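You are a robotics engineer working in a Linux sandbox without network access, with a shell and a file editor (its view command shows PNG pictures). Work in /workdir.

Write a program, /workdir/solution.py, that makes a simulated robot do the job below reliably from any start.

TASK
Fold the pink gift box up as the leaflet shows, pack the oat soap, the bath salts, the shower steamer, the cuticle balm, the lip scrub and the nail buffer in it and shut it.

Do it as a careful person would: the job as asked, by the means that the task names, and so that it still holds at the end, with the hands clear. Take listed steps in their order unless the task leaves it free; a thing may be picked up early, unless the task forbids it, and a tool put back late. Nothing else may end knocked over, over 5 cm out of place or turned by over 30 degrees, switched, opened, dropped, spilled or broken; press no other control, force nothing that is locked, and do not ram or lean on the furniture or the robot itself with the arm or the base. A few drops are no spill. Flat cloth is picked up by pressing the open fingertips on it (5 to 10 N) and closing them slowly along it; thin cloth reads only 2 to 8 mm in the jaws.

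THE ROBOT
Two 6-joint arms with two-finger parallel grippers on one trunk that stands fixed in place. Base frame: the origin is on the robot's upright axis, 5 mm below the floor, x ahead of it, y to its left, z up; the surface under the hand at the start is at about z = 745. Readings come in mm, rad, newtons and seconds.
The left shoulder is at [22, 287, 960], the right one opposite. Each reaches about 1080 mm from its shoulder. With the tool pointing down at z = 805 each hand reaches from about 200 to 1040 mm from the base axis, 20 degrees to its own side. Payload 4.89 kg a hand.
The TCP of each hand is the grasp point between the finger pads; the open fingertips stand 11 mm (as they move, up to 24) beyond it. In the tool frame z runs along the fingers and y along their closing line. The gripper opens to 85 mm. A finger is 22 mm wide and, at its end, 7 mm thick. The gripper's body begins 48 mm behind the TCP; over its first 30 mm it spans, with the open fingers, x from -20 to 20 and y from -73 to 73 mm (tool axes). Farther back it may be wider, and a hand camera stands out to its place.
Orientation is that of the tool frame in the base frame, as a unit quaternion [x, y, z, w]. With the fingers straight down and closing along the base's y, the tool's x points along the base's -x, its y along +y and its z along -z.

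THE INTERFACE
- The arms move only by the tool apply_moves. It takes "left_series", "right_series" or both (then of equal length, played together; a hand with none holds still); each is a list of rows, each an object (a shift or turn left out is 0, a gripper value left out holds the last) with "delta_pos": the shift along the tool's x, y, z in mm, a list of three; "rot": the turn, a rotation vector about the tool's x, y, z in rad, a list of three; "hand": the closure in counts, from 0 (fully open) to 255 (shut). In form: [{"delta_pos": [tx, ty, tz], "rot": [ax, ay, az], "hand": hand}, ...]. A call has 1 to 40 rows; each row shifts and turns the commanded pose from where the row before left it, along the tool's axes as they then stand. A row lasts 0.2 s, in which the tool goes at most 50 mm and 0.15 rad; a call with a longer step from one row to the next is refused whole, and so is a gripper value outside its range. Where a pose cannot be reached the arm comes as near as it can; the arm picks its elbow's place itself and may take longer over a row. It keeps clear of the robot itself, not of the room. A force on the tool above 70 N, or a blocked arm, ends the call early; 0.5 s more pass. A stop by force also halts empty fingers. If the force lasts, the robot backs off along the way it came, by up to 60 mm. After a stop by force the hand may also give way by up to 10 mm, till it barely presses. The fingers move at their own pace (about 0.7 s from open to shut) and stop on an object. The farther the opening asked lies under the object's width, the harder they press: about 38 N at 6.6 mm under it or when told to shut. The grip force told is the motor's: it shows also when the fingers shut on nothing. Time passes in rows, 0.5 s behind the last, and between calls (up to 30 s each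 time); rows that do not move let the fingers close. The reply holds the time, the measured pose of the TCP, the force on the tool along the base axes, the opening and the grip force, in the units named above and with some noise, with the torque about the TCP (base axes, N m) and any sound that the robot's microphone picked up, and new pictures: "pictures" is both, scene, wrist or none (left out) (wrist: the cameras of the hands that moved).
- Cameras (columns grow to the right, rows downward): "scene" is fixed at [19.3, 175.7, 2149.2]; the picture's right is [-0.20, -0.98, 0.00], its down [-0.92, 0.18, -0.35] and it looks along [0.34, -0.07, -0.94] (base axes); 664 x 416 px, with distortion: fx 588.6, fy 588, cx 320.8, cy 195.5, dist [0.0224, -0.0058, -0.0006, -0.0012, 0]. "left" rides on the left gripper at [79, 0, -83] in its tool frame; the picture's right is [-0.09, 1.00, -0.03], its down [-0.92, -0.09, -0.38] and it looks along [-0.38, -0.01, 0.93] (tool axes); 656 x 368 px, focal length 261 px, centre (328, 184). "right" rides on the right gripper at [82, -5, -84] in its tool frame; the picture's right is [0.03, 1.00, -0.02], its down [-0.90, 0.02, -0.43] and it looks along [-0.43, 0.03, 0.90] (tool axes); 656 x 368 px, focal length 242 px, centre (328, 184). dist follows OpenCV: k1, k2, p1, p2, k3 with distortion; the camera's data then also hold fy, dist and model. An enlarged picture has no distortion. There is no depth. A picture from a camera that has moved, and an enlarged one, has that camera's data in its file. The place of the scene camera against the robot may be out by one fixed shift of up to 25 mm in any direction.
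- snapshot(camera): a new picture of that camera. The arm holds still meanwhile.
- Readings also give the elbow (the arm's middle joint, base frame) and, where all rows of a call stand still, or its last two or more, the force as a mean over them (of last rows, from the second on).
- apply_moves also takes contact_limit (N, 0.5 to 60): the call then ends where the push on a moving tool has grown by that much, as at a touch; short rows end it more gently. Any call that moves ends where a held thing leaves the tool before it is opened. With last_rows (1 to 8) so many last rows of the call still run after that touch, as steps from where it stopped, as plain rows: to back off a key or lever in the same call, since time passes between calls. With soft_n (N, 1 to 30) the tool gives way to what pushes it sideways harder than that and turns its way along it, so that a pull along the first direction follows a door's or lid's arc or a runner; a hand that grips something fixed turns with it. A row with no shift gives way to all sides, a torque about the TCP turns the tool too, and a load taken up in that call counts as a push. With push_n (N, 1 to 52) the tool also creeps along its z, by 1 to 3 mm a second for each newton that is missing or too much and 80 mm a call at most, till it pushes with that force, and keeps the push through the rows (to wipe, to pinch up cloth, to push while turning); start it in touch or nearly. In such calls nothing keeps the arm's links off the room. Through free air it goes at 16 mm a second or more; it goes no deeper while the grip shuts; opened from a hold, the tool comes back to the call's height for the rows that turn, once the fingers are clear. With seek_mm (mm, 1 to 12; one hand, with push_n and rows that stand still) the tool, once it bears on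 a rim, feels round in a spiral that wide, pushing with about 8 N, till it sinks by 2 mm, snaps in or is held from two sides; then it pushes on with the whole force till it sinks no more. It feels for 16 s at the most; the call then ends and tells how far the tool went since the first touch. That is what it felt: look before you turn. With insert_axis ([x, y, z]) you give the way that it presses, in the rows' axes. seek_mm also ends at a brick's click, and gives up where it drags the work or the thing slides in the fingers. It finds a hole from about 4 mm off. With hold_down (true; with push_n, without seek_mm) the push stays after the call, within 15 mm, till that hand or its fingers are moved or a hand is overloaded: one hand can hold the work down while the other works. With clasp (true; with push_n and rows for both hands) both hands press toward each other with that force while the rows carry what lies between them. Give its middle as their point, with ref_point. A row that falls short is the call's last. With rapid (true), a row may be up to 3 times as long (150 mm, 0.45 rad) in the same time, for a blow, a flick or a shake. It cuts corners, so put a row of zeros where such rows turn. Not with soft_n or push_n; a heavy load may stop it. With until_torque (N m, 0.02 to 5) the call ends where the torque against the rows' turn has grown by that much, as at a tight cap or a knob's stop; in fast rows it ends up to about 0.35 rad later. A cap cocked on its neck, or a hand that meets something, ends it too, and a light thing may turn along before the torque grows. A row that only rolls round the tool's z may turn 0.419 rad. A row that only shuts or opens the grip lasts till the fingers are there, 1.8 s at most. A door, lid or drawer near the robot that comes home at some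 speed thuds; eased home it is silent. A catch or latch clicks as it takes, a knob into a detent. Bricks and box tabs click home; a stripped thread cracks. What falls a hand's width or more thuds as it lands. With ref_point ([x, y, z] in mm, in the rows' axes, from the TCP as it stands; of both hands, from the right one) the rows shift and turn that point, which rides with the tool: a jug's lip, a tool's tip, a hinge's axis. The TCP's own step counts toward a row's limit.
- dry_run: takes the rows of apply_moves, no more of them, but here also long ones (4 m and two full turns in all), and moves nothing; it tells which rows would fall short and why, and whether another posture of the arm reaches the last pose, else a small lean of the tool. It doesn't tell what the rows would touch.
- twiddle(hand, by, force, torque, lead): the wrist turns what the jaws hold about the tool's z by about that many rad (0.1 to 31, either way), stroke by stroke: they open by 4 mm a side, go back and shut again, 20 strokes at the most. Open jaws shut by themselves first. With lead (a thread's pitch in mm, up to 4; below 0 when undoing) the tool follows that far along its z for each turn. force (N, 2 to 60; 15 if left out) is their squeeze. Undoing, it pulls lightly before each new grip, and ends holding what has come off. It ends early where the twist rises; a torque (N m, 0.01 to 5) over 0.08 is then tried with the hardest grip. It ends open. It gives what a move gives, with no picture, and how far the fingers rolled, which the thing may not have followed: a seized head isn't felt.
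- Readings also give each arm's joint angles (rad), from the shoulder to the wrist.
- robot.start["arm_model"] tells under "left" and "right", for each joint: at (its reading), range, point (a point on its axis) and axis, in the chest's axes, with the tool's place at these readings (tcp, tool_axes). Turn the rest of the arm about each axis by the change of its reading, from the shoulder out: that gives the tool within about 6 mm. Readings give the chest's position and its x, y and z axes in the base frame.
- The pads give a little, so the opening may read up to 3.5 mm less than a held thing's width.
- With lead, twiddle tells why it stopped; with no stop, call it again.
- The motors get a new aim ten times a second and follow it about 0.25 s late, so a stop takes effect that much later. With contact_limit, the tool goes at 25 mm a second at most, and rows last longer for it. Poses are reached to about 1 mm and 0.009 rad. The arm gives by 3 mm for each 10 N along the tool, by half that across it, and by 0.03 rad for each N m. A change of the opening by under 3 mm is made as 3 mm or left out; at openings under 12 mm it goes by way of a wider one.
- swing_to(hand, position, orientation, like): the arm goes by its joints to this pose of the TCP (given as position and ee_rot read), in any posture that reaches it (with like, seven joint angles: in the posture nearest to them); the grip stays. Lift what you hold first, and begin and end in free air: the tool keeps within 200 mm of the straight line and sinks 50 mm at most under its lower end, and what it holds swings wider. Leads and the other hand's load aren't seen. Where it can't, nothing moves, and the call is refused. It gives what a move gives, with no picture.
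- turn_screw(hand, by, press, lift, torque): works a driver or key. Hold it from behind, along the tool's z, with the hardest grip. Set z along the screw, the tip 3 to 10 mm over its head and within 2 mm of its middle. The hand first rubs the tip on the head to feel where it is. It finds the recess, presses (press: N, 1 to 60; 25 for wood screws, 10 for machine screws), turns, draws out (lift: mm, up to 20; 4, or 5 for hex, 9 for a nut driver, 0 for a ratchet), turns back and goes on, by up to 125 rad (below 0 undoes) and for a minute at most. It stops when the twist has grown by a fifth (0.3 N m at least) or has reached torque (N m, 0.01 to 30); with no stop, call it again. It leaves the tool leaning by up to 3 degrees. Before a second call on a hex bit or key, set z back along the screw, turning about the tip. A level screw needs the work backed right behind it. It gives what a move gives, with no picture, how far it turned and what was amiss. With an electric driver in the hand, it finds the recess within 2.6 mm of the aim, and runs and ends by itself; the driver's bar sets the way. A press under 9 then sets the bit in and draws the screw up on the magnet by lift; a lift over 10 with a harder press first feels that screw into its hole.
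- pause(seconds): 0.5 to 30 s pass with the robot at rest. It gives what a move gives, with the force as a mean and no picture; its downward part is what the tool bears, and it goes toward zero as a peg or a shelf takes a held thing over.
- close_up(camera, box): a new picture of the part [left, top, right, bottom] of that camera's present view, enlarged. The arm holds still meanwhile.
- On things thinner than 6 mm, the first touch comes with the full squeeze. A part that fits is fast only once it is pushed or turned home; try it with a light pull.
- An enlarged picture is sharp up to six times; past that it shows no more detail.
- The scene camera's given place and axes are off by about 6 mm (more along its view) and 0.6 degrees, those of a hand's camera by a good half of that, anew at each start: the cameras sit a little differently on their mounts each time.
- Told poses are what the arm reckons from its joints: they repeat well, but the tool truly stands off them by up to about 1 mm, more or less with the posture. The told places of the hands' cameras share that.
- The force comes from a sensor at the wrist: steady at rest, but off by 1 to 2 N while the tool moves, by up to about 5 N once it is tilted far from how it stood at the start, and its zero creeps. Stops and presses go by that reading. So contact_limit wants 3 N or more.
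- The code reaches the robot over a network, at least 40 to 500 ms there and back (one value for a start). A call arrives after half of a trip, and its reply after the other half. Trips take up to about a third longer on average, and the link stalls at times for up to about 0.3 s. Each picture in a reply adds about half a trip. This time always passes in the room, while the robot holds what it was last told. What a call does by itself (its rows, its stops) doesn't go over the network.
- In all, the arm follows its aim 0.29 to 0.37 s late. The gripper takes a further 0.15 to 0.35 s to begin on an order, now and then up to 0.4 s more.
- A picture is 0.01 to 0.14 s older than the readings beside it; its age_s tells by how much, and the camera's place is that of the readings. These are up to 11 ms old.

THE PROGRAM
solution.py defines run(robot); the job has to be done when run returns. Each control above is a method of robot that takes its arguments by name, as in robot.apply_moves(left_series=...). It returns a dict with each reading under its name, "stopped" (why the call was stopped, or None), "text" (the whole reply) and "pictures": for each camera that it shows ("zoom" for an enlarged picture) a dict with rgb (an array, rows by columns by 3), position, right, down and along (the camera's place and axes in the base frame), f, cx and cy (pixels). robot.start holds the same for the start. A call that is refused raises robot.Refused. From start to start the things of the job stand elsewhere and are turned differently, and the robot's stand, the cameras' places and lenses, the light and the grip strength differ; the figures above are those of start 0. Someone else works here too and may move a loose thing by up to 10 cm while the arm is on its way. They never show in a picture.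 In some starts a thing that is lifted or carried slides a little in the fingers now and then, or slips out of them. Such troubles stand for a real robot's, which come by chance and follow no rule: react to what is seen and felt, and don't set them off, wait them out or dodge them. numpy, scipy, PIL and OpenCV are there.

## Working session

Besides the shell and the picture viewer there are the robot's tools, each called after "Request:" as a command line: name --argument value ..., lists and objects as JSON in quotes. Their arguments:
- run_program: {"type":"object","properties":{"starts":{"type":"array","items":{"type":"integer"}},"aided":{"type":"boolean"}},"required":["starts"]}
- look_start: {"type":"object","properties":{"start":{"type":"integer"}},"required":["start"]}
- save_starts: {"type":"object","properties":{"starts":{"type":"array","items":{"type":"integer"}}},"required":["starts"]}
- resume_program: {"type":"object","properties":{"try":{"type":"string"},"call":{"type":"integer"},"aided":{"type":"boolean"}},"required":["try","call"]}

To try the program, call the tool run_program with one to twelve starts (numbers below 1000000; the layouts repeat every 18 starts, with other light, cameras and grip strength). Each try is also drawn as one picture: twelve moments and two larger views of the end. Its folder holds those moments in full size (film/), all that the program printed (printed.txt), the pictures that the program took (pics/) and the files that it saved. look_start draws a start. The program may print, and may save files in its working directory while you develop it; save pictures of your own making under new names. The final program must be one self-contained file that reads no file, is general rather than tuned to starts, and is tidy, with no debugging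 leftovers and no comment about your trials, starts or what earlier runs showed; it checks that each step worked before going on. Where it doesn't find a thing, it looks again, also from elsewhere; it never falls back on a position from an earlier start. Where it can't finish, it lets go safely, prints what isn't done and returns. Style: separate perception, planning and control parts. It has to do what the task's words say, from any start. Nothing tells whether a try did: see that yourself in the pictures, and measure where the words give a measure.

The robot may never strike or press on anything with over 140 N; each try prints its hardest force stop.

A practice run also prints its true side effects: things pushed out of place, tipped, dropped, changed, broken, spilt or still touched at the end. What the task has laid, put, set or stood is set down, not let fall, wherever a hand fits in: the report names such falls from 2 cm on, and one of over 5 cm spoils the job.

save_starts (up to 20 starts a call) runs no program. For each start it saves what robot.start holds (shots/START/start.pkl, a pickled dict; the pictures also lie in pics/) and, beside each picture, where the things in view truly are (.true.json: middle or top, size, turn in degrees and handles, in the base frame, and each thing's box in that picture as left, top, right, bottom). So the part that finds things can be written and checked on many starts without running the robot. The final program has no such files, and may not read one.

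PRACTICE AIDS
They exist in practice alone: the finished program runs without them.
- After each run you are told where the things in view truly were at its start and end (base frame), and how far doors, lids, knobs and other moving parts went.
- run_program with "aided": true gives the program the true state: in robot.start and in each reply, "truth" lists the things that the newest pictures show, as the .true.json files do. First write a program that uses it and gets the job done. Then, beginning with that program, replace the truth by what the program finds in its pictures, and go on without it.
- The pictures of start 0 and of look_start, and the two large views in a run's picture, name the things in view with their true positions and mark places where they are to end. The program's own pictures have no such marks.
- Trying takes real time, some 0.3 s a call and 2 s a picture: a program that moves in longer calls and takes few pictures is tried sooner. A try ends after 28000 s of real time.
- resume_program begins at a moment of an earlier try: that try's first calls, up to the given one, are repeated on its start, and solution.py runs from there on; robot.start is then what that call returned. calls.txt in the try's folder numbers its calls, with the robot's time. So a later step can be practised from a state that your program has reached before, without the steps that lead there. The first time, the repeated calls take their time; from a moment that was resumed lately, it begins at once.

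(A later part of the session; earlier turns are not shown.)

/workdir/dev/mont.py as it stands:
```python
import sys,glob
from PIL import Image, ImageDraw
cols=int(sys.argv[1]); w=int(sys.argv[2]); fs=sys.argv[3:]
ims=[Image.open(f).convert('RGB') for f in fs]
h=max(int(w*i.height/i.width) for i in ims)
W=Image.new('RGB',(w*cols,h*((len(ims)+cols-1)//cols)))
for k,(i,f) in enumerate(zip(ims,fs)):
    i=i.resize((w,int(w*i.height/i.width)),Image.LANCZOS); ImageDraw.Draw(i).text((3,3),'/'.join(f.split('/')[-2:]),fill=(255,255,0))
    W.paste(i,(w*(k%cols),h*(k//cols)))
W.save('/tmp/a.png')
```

```bash
cd /workdir && ls dev runs && cat dev/base.py
```

```text
dev:
base.py
e1.py
e2.py
e3.py
mk.sh
mont.py
prim.py

runs:
002_start3
003_start3
004_start3
005_start3
006_start3
007_start3
008_start3
009_start3
011_start9
012_start9
013_start9
014_start16
014_start9
015_start9
016_start9
017_start9
018_start16
018_start3
018_start5
018_start6
018_start8
018_start9
019_start9
020_start9
021_start9
022_start9
023_start9
024_start9
025_start16
025_start9
026_start16
027_start16
028_start16
029_start16
import numpy as np, cv2, pickle
from scipy.spatial.transform import Rotation as Rot
from PIL import Image
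def Rz(d): return Rot.from_euler('z',d,degrees=True).as_matrix()
def Rx(d): return Rot.from_euler('x',d,degrees=True).as_matrix()
def Ry(d): return Rot.from_euler('y',d,degrees=True).as_matrix()
DOWN=np.diag([-1.,1,-1])
A=lambda *a: np.array(a,float)
BOXES=[((-11,-16,-21),(11,16,24)),((-20,-40,-45),(20,40,-21)),((-20,-66,-78),(20,66,-45)),((-40,-40,-170),(40,40,-70)),((70,-18,-117),(105,18,-83)),((30,-8,-135),(80,8,-105)),((-56,-25,-120),(-30,25,-80)),((-50,-50,-310),(50,50,-170))]
PTS=np.concatenate([np.stack(np.meshgrid(*[np.linspace(l,h,max(2,int((h-l)/15)+1)) for l,h in zip(*B)]),-1).reshape(-1,3) for B in BOXES])
def gap(a,c):
    q=((PTS@a[1].T+a[0])-c[0])@c[1]
    return min(np.linalg.norm(np.maximum(np.maximum(np.array(l)-q,q-np.array(h)),0),axis=1).min() for l,h in BOXES)
MUTE=set()
class Bot:
    def __init__(s,robot):
        s.r=robot; s.last=robot.start; s.cmd={}; s.sync(); s.n=0
        s.T={}; s.upd()
    def upd(s):
        for t in s.last.get('truth') or []: s.T[t['name'].replace('pink gift ','').replace('box ','')]=t
    def meas(s,h): return np.array(s.last[h+'_position'],float), Rot.from_quat(s.last[h+'_ee_rot']).as_matrix()
    def sync(s):
        for h in ('left','right'): s.cmd[h]=s.meas(h)
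    def F(s,h): return np.array(s.last[h+'_ft_force'])
    def go(s,left=None,right=None,v=45,w=0.14,gl=None,gr=None,wait=0,**kw):
        paths={h:(p if isinstance(p,list) else [p]) for h,p in (('left',left),('right',right)) if p is not None}
        g={'left':gl,'right':gr}
        m=max([len(p) for p in paths.values()]+[1])
        for h in g:
            if g[h] is not None and h not in paths: paths[h]=[s.cmd[h]]*m
        seq={h:[] for h in paths}; cur={h:s.cmd[h] for h in paths}
        for k in range(m):
            n=1; d={}
            for h in paths:
                p,R=paths[h][k][:2]; p0,R0=cur[h]
                rv=Rot.from_matrix(R0.T@R).as_rotvec(); d[h]=(np.array(p)-p0,rv)
                n=max(n,int(np.ceil(np.linalg.norm(d[h][0])/v)),int(np.ceil(np.linalg.norm(rv)/w)))
            for h in paths:
                p0,R0=cur[h]; dp,rv=d[h]
                seq[h]+=[(p0+dp*i/n,R0@Rot.from_rotvec(rv*i/n).as_matrix(),paths[h][k][2] if len(paths[h][k])>2 else g[h]) for i in range(1,n+1)]
                cur[h]=seq[h][-1][:2]
        for h in seq: seq[h]+=[seq[h][-1][:2]+(None,)]*wait
        N=len(next(iter(seq.values())))
        cl=min(gap(*[seq[h][i] if h in seq else s.cmd[h] for h in ('left','right')]) for i in range(N))
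        if cl<15: print('CLEAR',s.n+1,round(cl))
        if cl<2: raise RuntimeError('hands meet')
        for i in range(0,N,40):
            k2=dict(kw); rows={}; before=dict(s.cmd)
            if i+40<N: k2.pop('pictures',None)
            for h in seq:
                p0,R0=s.cmd[h]; rows[h+'_series']=[]
                for p,R,gg in seq[h][i:i+40]:
                    row={'delta_pos':(R0.T@(p-p0)).tolist(),'rot':Rot.from_matrix(R0.T@R).as_rotvec().tolist()}
                    if p is p0: row={}
                    if gg is not None: row['hand']=gg
                    rows[h+'_series'].append(row); p0,R0=p,R
                s.cmd[h]=(p0,R0)
            s.last=s.r.apply_moves(**rows,**k2); s.n+=1
            s.upd()
            st=s.last['stopped']
            if st:
                s.sync()
                if 'contact_limit' not in kw: print('STOP',s.n,st[:90])
                o=[h for h in before if h not in seq]
                if o and np.linalg.norm(before[o[0]][0]-s.cmd[o[0]][0])>3:
                    keep=s.last; s.go(**{o[0]:before[o[0]]},v=3)
                    s.last['stopped']=st
                s.stops=getattr(s,'stops',0)+('held' not in st)
                if s.stops>2: raise RuntimeError('stops')
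                if (o and o[0]+' hand' in st) or 'held thing' in st:
                    import re; j=i+int(re.search(r'row (\d+)',st).group(1))-1
                    return s.go(**{h:seq[h][j:] for h in seq},v=v,w=w,**kw)
                return s.last
        if 'push_n' in kw or 'soft_n' in kw:
            for h in seq: s.cmd[h]=s.meas(h)
        return s.last
    def snap(s,cam,name=None):
        r=s.r.snapshot(camera=cam); s.n+=1
        for t in r.get('truth') or []: s.T[t['name'].replace('pink gift ','').replace('box ','')]=t
        p=r['pictures'][cam]
        if name: pickle.dump(p,open(name+'.pkl','wb')); Image.fromarray(p['rgb']).save(name+'.png')
        return p
    def zoom(s,cam,box,name):
        r=s.r.close_up(camera=cam,box=[int(b) for b in box]); s.n+=1
        for t in r.get('truth') or []: s.T[t['name'].replace('pink gift ','').replace('box ','')]=t
        p=r['pictures']['zoom']; pickle.dump(p,open(name+'.pkl','wb')); Image.fromarray(p['rgb']).save(name+'.png')
        return p
    def look(s,P,size,name):
        c=s.scene
        d=np.array(P)-c['position']; z=d@c['along']; u=c['cx']+c['f']*(d@c['right'])/z; v=c['cy']+c['f']*(d@c['down'])/z
        a=min(size/2*c['f']/z,330); b=a*416/664
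        u=np.clip(u,a,664-a); v=np.clip(v,b,416-b)
        return s.zoom('scene',[u-a,v-b,u+a,v+b],name)
    def ang(s):
        return ' '.join(f"{''.join(w[0] for w in k.split()) if ' ' in k else k}={t['now']:.0f}" for k,t in s.T.items() if 'now' in t and abs(t['now'])>1.5 and k not in MUTE)+f" box={s.T['box']['centre']},{s.T['box']['yaw']},{s.T['box'].get('tilt')}"
TIP=24.
def tipof(pose): return pose[0]+pose[1][:,2]*TIP
class Fr:
    def __init__(s,c,yaw): s.c=np.array(c,float); s.B=Rz(yaw)
    def __call__(s,p,R,off=(0,0,TIP),g=None):
        Rw=s.B@R@DOWN
        r=(s.c+s.B@A(*p)-Rw@A(*off),Rw)
        return r if g is None else r+(g,)
    def loc(s,P): return s.B.T@(P-s.c)
    def w(s,*p): return s.c+s.B@A(*p)
def rep(b,f,tag=''):
    o=f'{b.n} {tag} '
    for h in ('left','right'):
        o+=f"{h[0].upper()}{np.round(f.loc(tipof(b.meas(h))),1).tolist()} F{np.round(f.B.T@b.F(h),1).tolist()} "
    snd=[l for l in b.last['text'].split('\n') if 'sound' in l or 'hear' in l]
    print((o+b.ang()).replace(', ',','),*snd)
def rp(b,f,h,tag=''):
    snd=[l for l in b.last['text'].split('\n') if 'sound' in l or 'hear' in l]
    print(f"{b.n} {tag} {np.round(f.loc(tipof(b.meas(h))),1).tolist()} F{np.round(f.B.T@b.F(h),1).tolist()} {b.ang().split(' box')[0]}".replace(', ',','),*snd)
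np.set_printoptions(suppress=True,precision=1,linewidth=200)
sind=lambda a: np.sin(np.radians(a)); cosd=lambda a: np.cos(np.radians(a))
def tframe(b,z=None):
    L={'left side':(-95.7,0),'right side':(95.7,0),'front wall':(0,-89.7),'back wall':(0,89.7)}
    P=[(0,0)]+[L[k] for k in L if k in b.T]; W=[b.T['box']['centre'][:2]]+[b.T[k]['pivot'][:2] for k in L if k in b.T]
    P=np.array(P)@A(1,0)+1j*(np.array(P)@A(0,1)); W=np.array(W)@A(1,0)+1j*(np.array(W)@A(0,1))
    q=np.sum((W-W.mean())*np.conj(P-P.mean())); q/=abs(q); c=W.mean()-q*P.mean()
    return Fr((c.real,c.imag,b.T['box']['centre'][2]-1 if z is None else z),np.degrees(np.angle(q)))
```

```bash
cd /workdir && cat dev/prim.py && echo ------- && cat dev/e3.py && echo ------ && cat dev/e2.py && cat dev/mk.sh
```

```text
def hold(b,f,h,xy,R,zc,up=90):
    b.go(**{h:[f((*xy,up),R),f((*xy,zc+4),R)]})
    b.go(**{h:[f((*xy,zc-1),R),f((*xy,zc-5),R),f((*xy,zc-9),R),f((*xy,zc-17),R)]},v=2.6)
RH=Rx(35)@Rz(-90); LH=Rx(-30)
G=lambda g:int(round(255*(1-g/85)))
tipz=lambda g:24-13*(g/85)**2.5
def lift(b,h,hinge,yaw,r,flip,key,steps=(4,14,28),tries=7,Ft=9.5,second=True):
    f=tframe(b); Q=Rz(yaw); off=A(11 if flip else -11,0,24)
    P=lambda x,z,t=.5: f(A(*hinge,0)+Q@A(x,0,z),Q@Ry(t)@Rz(180*flip),off)
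    go=lambda path,**k: b.go(**{h:path},**k)
    def M():
        p,R=b.meas(h); return (Q.T@(f.loc(p+R@off)-A(*hinge,0)))[[0,2]]
    go([P(-r-6,70),P(-r-6,4)],wait=2); F0=b.F(h)
    def F():
        v=Q.T@f.B.T@(b.F(h)-F0); return A(-v[0],v[2])
    o=''
    def log(t):
        nonlocal o
        o+=f" {t}{F()[0]:.0f},{F()[1]:.0f}@{M()[1]:.1f}>{b.T[key]['now']:.0f}"
    z=-1.5; ok=False; H=A(0,0)
    for k in range(tries):
        x=-r-4
        go([P(x,z)],v=2.5)
        for i in range(4):
            if F()[1]>1: break
            z-=1; go([P(x,z)])
        z+=(F()[1]-1.5)/3.3; x=H[0]-r+3.5
        for i in range(6):
            go([P(x,z)],v=3); fx,fz=F(); 
            e=Ft-(fx-0.6*max(fz,0))
            if e<1.5 and fz<4: break
            x+=np.clip(e/2.5,-1,3); z+=(fz-1.5)/3.3*(0.8 if fz>1.5 else .3)
        log(f'p{i}:')
        H=M()+A(r,0); c=A(x,z)-H; a0=0
        for a in steps:
            pts=[]
            fx,fz=F(); fr=fx*cosd(a0)+fz*sind(a0); corr=np.clip((Ft-(0 if second or a<20 else 3)-fr)/4,-1.5,1.5) if a0 else 0
            n=max(2,int((a-a0)/2.5))
            for u in np.linspace(0,1,n+1)[1:]:
                d=(a-a0)*u; q=A(c[0]*cosd(d)+c[1]*sind(d),-c[0]*sind(d)+c[1]*cosd(d)); q*=1-corr*u/np.linalg.norm(q); pts.append(P(*(H+q)))
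            c=q; a0=a; go(pts,wait=5*(a>20)); log('')
            fx,fz=F(); ok=np.hypot(fx,fz)>2.2
            if not ok: break
        print(b.n,key,'OK' if ok else 'FAIL',o,H)
        o=''
        go([P(H[0]-r-10,M()[1]),P(H[0]-r-10,4),P(H[0]-r-5,3)])
        if ok: break
    rr=r-3
    if not second: return P,go,f,H
    go([P(H[0]-r-2,H[1]+.7),P(H[0]-rr,H[1]+1),P(H[0]-rr,H[1]+2)]+[P(H[0]-rr*cosd(a),rr*sind(a)-4-a*.12,0) for a in (15,25,35,45,55)]); log('')
    print(o)
    return P,go,f,H
def over(b,h,hinge,yaw,r,flip,key,amax,wait=3):
    P,go,f,H=lift(b,h,hinge,yaw,r,flip,key); d=r-11
    go([P(-d*cosd(a)-.8*sind(a),.8+d*sind(a)-.8*cosd(a),0) for a in np.linspace(75,amax,6)],wait=wait); rp(b,f,h,'over')
    go([P(d*.5,d),P(-10,r+12)]); rp(b,f,h,'off')
def ear(b,h,sx,sy,amax,th=88,wait=2,a0=-5):
    f=tframe(b); u=A(sx*cosd(th),0,sind(th)); n=A(-sx*sind(th),0,cosd(th))
    def P(a,g,up=0):
        e=cosd(a)*A(0,sy,0)+sind(a)*n; x=sx*e
        return f(A(sx*95.7,sy*87,1)+(24+up)*u+40*e,np.c_[x,np.cross(-u,x),-u]@DOWN,g=G(g))
    b.go(**{h:[P(a0,50,55),P(a0,50)]})
    b.go(**{h:[P(a0,4)]},wait=1)
    b.go(**{h:[P(a,4) for a in np.linspace(a0+15,amax,9)]},wait=wait,w=.15); rp(b,f,h,'ear')
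    b.go(**{h:[P(a,4) for a in np.linspace(amax-16,amax*.5,4)]+[P(amax*.5,20),P(amax*.5,20,55)]},w=.15); rp(b,f,h,'off')
LS=Rx(-60)@Rz(90)
def front(b):
    f=tframe(b); b.go(gr=255); S=lambda y,z: f((0,y,z),LS,(-11,0,24)); y=-89+11+.7
    b.go(left=[S(40,30),S(y,25),S(y,6)]); b.go(left=S(y,-7),v=2.6); rep(b,f,'stop')
    P,go,f,H=lift(b,'right',(0,-144),90,52.3,1,'inner wall',steps=(4,16,33),second=False)
    x=H[0]-52.3; rp(b,f,'right','res')
    go([P(x-2,H[1]+.7),P(x+2.5,H[1]+1),P(x+2.5,H[1]+2),P(x+3.5,5,-9),P(x+6.5,10,-22),P(x+10,15,-38),P(x+14,19,-50)]); rp(b,f,'right','tilt')
    go([P(54.3-70*cosd(a),70*sind(a),-50) for a in (16,30,45)],v=15); rp(b,f,'right','in')
    if np.linalg.norm(b.F('right'))>10 or b.T['front wall']['now']<15: raise RuntimeError
    go([P(54.3-70*cosd(a),70*sind(a),-50) for a in (60,75,92)],wait=2); rep(b,f,'up')
    B=A(54.3,52.5)
    for a,t in ((35,-45),(60,-30),(75,-20)):
        go([P(B[0]+22*sind(a),B[1]+22*cosd(a),t)],v=10); rp(b,f,'right','top')
        if np.linalg.norm(b.F('right'))>12: break
    b.look(f.w(0,-50,30),350,'c')
    go([P(B[0]-10,70,-50),P(B[0]-50,60,-50)]); rp(b,f,'right','back')
def roll(b):
    f=tframe(b); h='right'
    b.go(left=f((0,-50,35),LS)); hold(b,f,'left',(0,60),LH,4,30)
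    K=lambda y,z,t,g: f((0,-89.7+y,z),Rx(t),(0,-g/2,tipz(g)),G(g))
    b.go(right=[K(-60,34,55,56)],w=.15)
    for k in ((0,30,55,56),(0,30,40,50),(0,30,28,45),(0,28,13,36),(0,25,0,24),(-1,20,0,12),(-1,20,0,4)):
        b.go(right=[K(*k)],v=6,w=.08,wait=1); rp(b,f,h,f"g{b.last['right_finger_gap']}")
        if k[2] in (28,): b.look(f.w(0,-50,30),350,f'r{k[2]}')
        if np.linalg.norm(b.F(h))>18: raise RuntimeError
    b.go(right=[K(-6,20,0,20)],wait=3)
    b.go(right=[K(-6,120,0,20)]); rp(b,f,h,'up')
    b.look(f.w(0,-50,30),350,'rolled')
-------
def run(robot):
    b=Bot(robot); b.scene=b.snap('scene'); b.snap('left'); b.snap('right'); MUTE.update(['left back ear','right back ear'])
    f=tframe(b); b.cmd['left']=(b.cmd['left'][0]-A(0,0,15),b.cmd['left'][1])
    ear(b,'right',-1,-1,157,a0=71); ear(b,'right',1,-1,157,a0=71)
    b.go(left=f((0,60,50),LH),right=f((0,-200,90),Rz(-90))); b.sync()
    front(b)
    roll(b)
------
def run(robot):
    b=Bot(robot); b.scene=robot.start['pictures']['scene']
    f=tframe(b)
    b.go(right=f((0,-50,120),RH),left=f((0,120,260),Rz(0)),gr=255,gl=255,pictures='both')
    hold(b,f,'right',(0,-50),RH,8)
    over(b,'left',(-95.7,45),0,52.3,0,'left side',149,wait=60)
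    over(b,'left',(95.7,45),180,52.3,1,'right side',149,wait=60)
    b.go(right=f((0,-70,90),RH))
    hold(b,f,'left',(0,60),LH,4)
    R=Rx(10)@Rz(-90)
    ear(b,'right',-1,-1,138); ear(b,'right',1,-1,138)
    front(b)
    b.look(f.w(0,-50,30),350,'c')
    roll(b)
#!/bin/bash
cd /workdir/dev; cat "$@" > ../solution.py
```

```bash
cd /workdir && ls runs/029_start16 runs/029_start16/* | head -60 && cat runs/029_start16/printed.txt && cat shots/16/pics/*scene*.true.json | head -150; ls shots/16/pics
```

```text
runs/029_start16/calls.txt
runs/029_start16/film.png
runs/029_start16/printed.txt
runs/029_start16/solution.py

runs/029_start16:
calls.txt
film
film.png
pics
printed.txt
solution.py

runs/029_start16/film:
00_112s.png
01_116s.png
02_116s.png
03_126s.png
04_135s.png
05_144s.png
06_144s.png
07_155s.png
08_164s.png
09_174s.png
10_174s.png
11_174s.png

runs/029_start16/pics:
061_scene.json
061_scene.png
062_left.json
062_left.png
063_right.json
063_right.png
6 ear [-80.6,-47.5,22.6] F[3.5,10.2,-4.0] rfe=72 ls=86 rs=82 lfe=157
7 off [-58.8,-94.8,81.6] F[0.2,-0.0,-0.3] rfe=72 ls=84 rs=82 lfe=80
10 ear [80.0,-48.8,25.9] F[-0.1,0.6,0.0] rfe=155 ls=84 rs=86 lfe=80
11 off [59.2,-94.1,81.4] F[0.4,-0.3,0.4] rfe=82 ls=84 rs=86 lfe=80
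15 stop L[0.3,-82.7,10.9] F[-3.6,0.6,26.0] R[-0.4,-197.9,90.3] F[0.2,-0.1,0.2] rfe=82 ls=84 rs=86 lfe=80 box=[504.0,180.0,748.0],8.0,0
21 inner wall OK  p0:11,3@0.0>-0 11,-0@1.4>-0 9,0@11.7>5 8,2@26.0>15 [-0.4  0. ]
22 res [-1.6,-213.0,4.1] F[0.3,-0.2,0.3] rfe=82 ls=84 rs=86 lfe=80
23 tilt [-1.1,-191.2,11.2] F[-0.0,-0.1,2.7] rfe=82 ls=84 rs=86 lfe=80
24 in [-1.1,-146.4,40.9] F[-0.4,-0.6,2.4] rfe=82 ls=84 rs=86 lfe=80
Traceback (most recent call last):
  File "solution.py", line 221, in run
    front(b)
    ~~~~~^^^
  File "solution.py", line 196, in front
    if np.linalg.norm(b.F('right'))>10 or b.T['front wall']['now']<15: raise RuntimeError
                                                                       ^^^^^^^^^^^^^^^^^^
RuntimeError
{"time_s": 0.0, "things": [{"name": "pink gift box", "centre": [502.0, 180.0, 748.0], "size": [192.0, 179.0, 2.0], "yaw": 8.0, "tilt": 0, "foot_top_z": [747.0, 749.0], "box": [172, 183, 321, 259]}, {"name": "oat soap", "centre": [427.0, -70.0, 764.0], "size": [40.0, 57.0, 21.0], "yaw": 178.0, "tilt": 0, "foot_top_z": [753.0, 774.0], "box": [267, 273, 313, 316]}, {"name": "pink gift box inside", "top": [501.0, 181.0, 749.0], "size": [166.0, 146.0], "yaw": 8.0}, {"name": "bath salts", "centre": [422.0, -151.0, 765.0], "size": [34.0, 47.0, 24.0], "yaw": -98.0, "tilt": 0, "foot_top_z": [753.0, 777.0], "box": [299, 305, 344, 346]}, {"name": "shower steamer", "centre": [503.0, -94.0, 765.0], "size": [38.0, 38.0, 24.0], "yaw": -151.0, "tilt": 0, "foot_top_z": [753.0, 778.0], "box": [325, 263, 361, 298]}, {"name": "cuticle balm", "centre": [505.0, -161.0, 763.0], "size": [40.0, 40.0, 19.0], "yaw": 67.0, "tilt": 0, "foot_top_z": [753.0, 772.0], "box": [361, 290, 390, 319]}, {"name": "lip scrub", "centre": [595.0, -70.0, 765.0], "size": [37.0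, 37.0, 23.0], "yaw": 154.0, "tilt": 0, "foot_top_z": [753.0, 776.0], "box": [368, 239, 392, 264]}, {"name": "nail buffer", "centre": [581.0, -181.0, 764.0], "size": [26.0, 65.0, 22.0], "yaw": 97.0, "tilt": 0, "foot_top_z": [753.0, 775.0], "box": [403, 271, 447, 310]}, {"name": "pink gift box front wall", "centre": [519.0, 65.0, 748.0], "moves": "turns", "axis": [-0.99, -0.15, 0.0], "pivot": [515.0, 91.0, 748.0], "now": -0.0, "shut_open": [90.0, 0.0], "box": [235, 214, 343, 272]}, {"name": "pink gift box right side", "centre": [622.0, 198.0, 748.0], "moves": "turns", "axis": [0.15, -0.99, 0.0], "pivot": [597.0, 194.0, 748.0], "now": 0.0, "shut_open": [90.0, 0.0], "box": [259, 174, 339, 213]}, {"name": "pink gift box wall top", "centre": [523.0, 37.0, 748.0], "moves": "turns", "axis": [-0.99, -0.15, 0.0], "pivot": [522.0, 40.0, 748.0], "now": -0.0, "shut_open": [90.0, 0.0], "box": [257, 224, 343, 272]}, {"name": "pink gift box right front ear", "centre": [639.0, 82.0, 748.0], "handles": [[638.0, 59.0, 748.0]], "moves": "turns", "axis": [-0.99, -0.15, 0.0], "pivot": [636.0, 112.0, 748.0], "now": -0.0, "shut_open": [90.0, 0.0], "box": [321, 203, 360, 225]}, {"name": "pink gift box inner wall", "centre": [527.0, 10.0, 748.0], "handles": [[530.0, -8.0, 748.0]], "moves": "turns", "axis": [-0.99, -0.15, 0.0], "pivot": [523.0, 35.0, 748.0], "now": -0.0, "shut_open": [90.0, 0.0], "box": [259, 225, 364, 280]}, {"name": "pink gift box back wall", "centre": [485.0, 294.0, 748.0], "moves": "turns", "axis": [0.99, 0.15, 0.0], "pivot": [488.0, 268.0, 748.0], "now": -0.0, "shut_open": [90.0, 0.0], "box": [156, 174, 257, 218]}, {"name": "pink gift box left side", "centre": [381.0, 162.0, 748.0], "moves": "turns", "axis": [-0.15, 0.99, 0.0], "pivot": [407.0, 166.0, 748.0], "now": -0.0, "shut_open":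 [90.0, 0.0], "box": [146, 219, 233, 272]}, {"name": "coral towel", "centre": [694.0, -369.0, 769.0], "corners": [[585.0, -474.0, 755.0], [665.0, -498.0, 753.0], [802.0, -337.0, 764.0], [664.0, -253.0, 753.0]], "top_z": 801.0, "own_corners": [[664.0, -253.0, 753.0], [616.0, -357.0, 754.0], [585.0, -474.0, 755.0], [694.0, -275.0, 790.0]], "lies_open": 0.29, "box": [503, 270, 691, 421]}]}000_left.json
000_left.png
000_left.true.json
000_right.json
000_right.png
000_right.true.json
000_scene.json
000_scene.png
000_scene.true.json
```

View /workdir/start0/pics/000_scene.png

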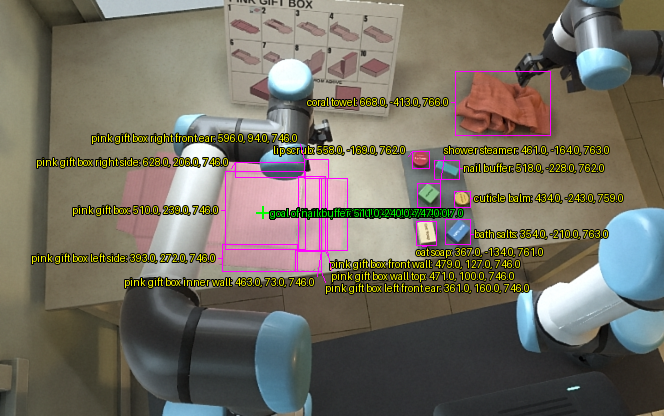

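```bash
cd /workdir && ls runs/002_start3 runs/002_start3/pics runs/003_start3 runs/028_start16 runs/027_start16 off; ls -la *.png 2>/dev/null
```

```text
off:
rep.py

runs/002_start3:
calls.txt
film
film.png
pics
printed.txt
solution.py
z0.png
z1.png
z2.png
z3.png
z4.png
z5.png
z6.png

runs/002_start3/pics:
000_left.json
000_left.png
000_right.json
000_right.png
000_scene.json
000_scene.png
001_zoom.json
001_zoom.png
002_zoom.json
002_zoom.png
003_zoom.json
003_zoom.png
004_zoom.json
004_zoom.png
005_zoom.json
005_zoom.png
006_zoom.json
006_zoom.png
007_zoom.json
007_zoom.png

runs/003_start3:
calls.txt
film
film.png
g0.pkl
g0.png
g1.pkl
g1.png
g2.pkl
g2.png
g3.pkl
g3.png
pics
printed.txt
solution.py
top.pkl
top.png
top0.pkl
top0.png
top1.pkl
top1.png
top2.pkl
top2.png
top3.pkl
top3.png

runs/027_start16:
b.pkl
b.png
c.pkl
c.png
calls.txt
film
film.png
pics
printed.txt
r28.pkl
r28.png
rolled.pkl
rolled.png
solution.py

runs/028_start16:
calls.txt
film
film.png
pics
printed.txt
solution.py
```

View /workdir/runs/029_start16/film.png

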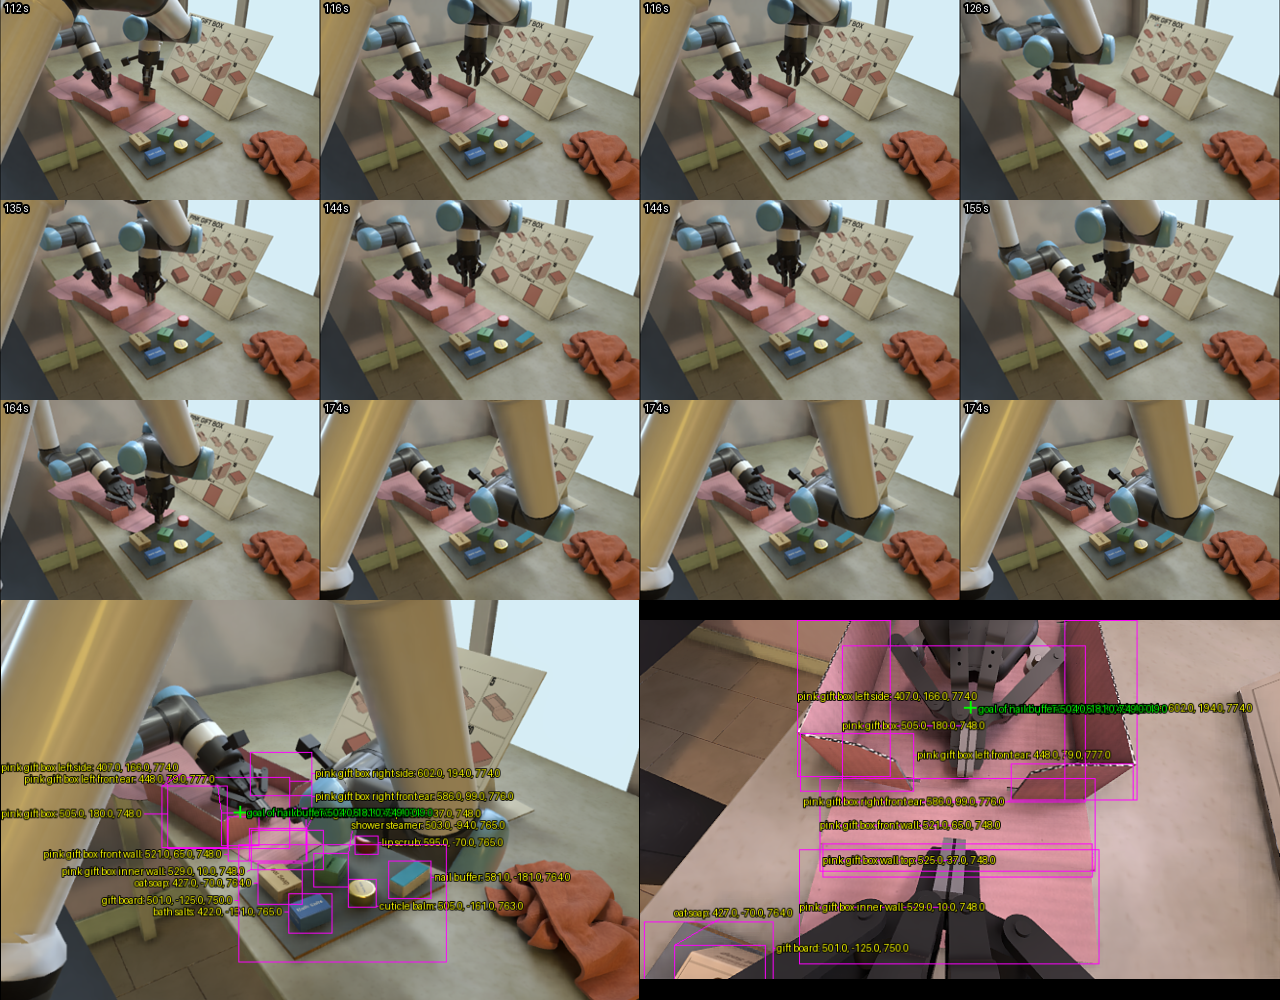

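```bash
cd /workdir && python3 dev/mont.py 3 500 runs/002_start3/z0.png runs/002_start3/z1.png runs/002_start3/z2.png runs/002_start3/z3.png runs/002_start3/z4.png runs/002_start3/z5.png; cat runs/028_start16/printed.txt | head -20; cat runs/027_start16/printed.txt | head -40
```

```text
6 ear [-81.7,-56.4,23.2] F[8.7,8.5,-1.2] rfe=72 ls=85 rs=82 lfe=152
7 off [-67.4,-93.2,81.4] F[0.4,-0.3,-0.1] rfe=72 ls=84 rs=82 lfe=80
10 ear [81.9,-55.2,24.3] F[-5.9,1.4,0.4] rfe=152 ls=84 rs=84 lfe=80
11 off [66.7,-93.0,81.0] F[-0.0,-0.3,0.4] rfe=80 ls=84 rs=84 lfe=80
15 stop L[-1.5,-82.6,10.7] F[-4.0,0.6,25.8] R[0.3,-199.4,90.8] F[0.0,-0.6,0.3] rfe=80 ls=84 rs=84 lfe=80 box=[504.0,180.0,748.0],8.0,0
21 inner wall OK  p0:12,3@-0.2>-0 13,0@2.3>0 10,1@12.4>7 7,2@27.0>16 [-0.5 -0.2]
22 res [-1.1,-212.6,3.4] F[0.4,-0.5,0.3] rfe=80 ls=84 rs=84 lfe=80 iw=2
23 tilt [0.0,-190.6,11.3] F[0.1,-0.0,2.3] rfe=80 ls=84 rs=84 fw=8 wt=7 lfe=80 iw=6
24 in [1.4,-143.3,17.2] F[-0.6,-35.2,11.5] rfe=80 ls=84 rs=84 fw=16 wt=18 lfe=80 iw=6
Traceback (most recent call last):
  File "solution.py", line 221, in run
    front(b)
    ~~~~~^^^
  File "solution.py", line 196, in front
    if np.linalg.norm(b.F('right'))>10 or b.T['front wall']['now']<15: raise RuntimeError
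                                                                       ^^^^^^^^^^^^^^^^^^
15 inner wall OK  p0:11,3@-0.1>-0 11,-1@1.6>-0 10,0@11.6>6 11,2@23.5>14 11,4@32.9>25 [-0.6 -0.1]
 19,17@36.8>46
22 B [-20.6,-164.7,10.1] F[-0.1,-1.6,2.1] bw=1 rfe=72 lbe=-8 rbe=-9 ls=81 rs=82 wt=10 iw=40 lfe=71
23 B [-20.2,-159.4,8.2] F[0.4,-3.7,0.7] bw=1 rfe=72 lbe=-8 rbe=-9 ls=81 rs=82 wt=13 iw=47 lfe=71
24 B [-20.2,-154.1,9.0] F[1.7,-7.2,1.7] bw=1 rfe=72 lbe=-8 rbe=-9 ls=81 rs=82 wt=15 iw=69 lfe=71
25 B [-20.1,-148.4,9.6] F[0.9,-6.2,0.7] bw=1 rfe=72 lbe=-8 rbe=-9 ls=81 rs=82 wt=14 iw=100 lfe=71
27 off [-20.3,-165.8,12.2] F[-0.3,0.1,2.8] bw=1 rfe=72 lbe=-8 rbe=-9 ls=81 rs=82 wt=3 iw=51 lfe=71
31 in [-20.0,-133.9,12.2] F[-0.3,-13.3,5.8] rfe=72 lbe=-8 rbe=-9 ls=81 rs=82 wt=11 iw=120 lfe=71
32 up [-20.4,-98.4,30.5] F[-0.2,-1.4,3.8] rfe=79 lbe=-8 rbe=-9 ls=81 rs=82 wt=11 iw=141 lfe=79
34 k0 [-0.0,-106.4,36.7] F[0.0,-0.6,3.1] rfe=74 lbe=-8 rbe=-9 ls=81 rs=82 wt=8 iw=133 lfe=74
35 g56.3 [-0.7,-84.5,50.9] F[0.0,-1.5,3.6] rfe=78 lbe=-8 rbe=-9 ls=81 rs=82 fw=1 wt=9 iw=141 lfe=78
36 g56.3 [-0.3,-71.2,49.7] F[-0.4,-1.3,3.7] rfe=80 lbe=-8 rbe=-9 ls=81 rs=82 fw=1 wt=9 iw=144 lfe=80
37 g50.4 [0.1,-70.4,44.3] F[0.9,0.8,4.1] rfe=77 lbe=-8 rbe=-9 ls=81 rs=82 wt=8 iw=140 lfe=77
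38 g44.8 [-0.7,-70.3,39.2] F[-0.4,0.9,4.0] rfe=74 lbe=-8 rbe=-9 ls=81 rs=82 wt=7 iw=135 lfe=74
40 g36.0 [-0.1,-73.3,30.7] F[-0.0,-0.1,0.9] rfe=72 lbe=-8 rbe=-9 ls=81 rs=82 wt=2 iw=83 lfe=71
41 g24.0 [-0.9,-79.1,24.6] F[0.4,-0.1,0.4] rfe=72 lbe=-8 rbe=-9 ls=81 rs=82 wt=2 iw=83 lfe=71
42 g12.0 [-0.4,-85.5,20.1] F[0.1,-0.1,0.2] rfe=72 lbe=-8 rbe=-9 ls=81 rs=82 wt=2 iw=83 lfe=71
43 g3.5 [-0.5,-88.9,20.6] F[0.1,0.2,0.5] rfe=72 lbe=-8 rbe=-9 ls=81 rs=82 wt=2 iw=83 lfe=71
44 open [-0.2,-86.3,19.6] F[-0.1,-0.4,0.4] rfe=72 lbe=-8 rbe=-9 ls=81 rs=82 wt=2 iw=83 lfe=71
45 up [-0.4,-86.2,119.8] F[0.2,-0.1,0.1] rfe=72 lbe=-8 rbe=-9 ls=81 rs=82 wt=2 iw=83 lfe=71
```

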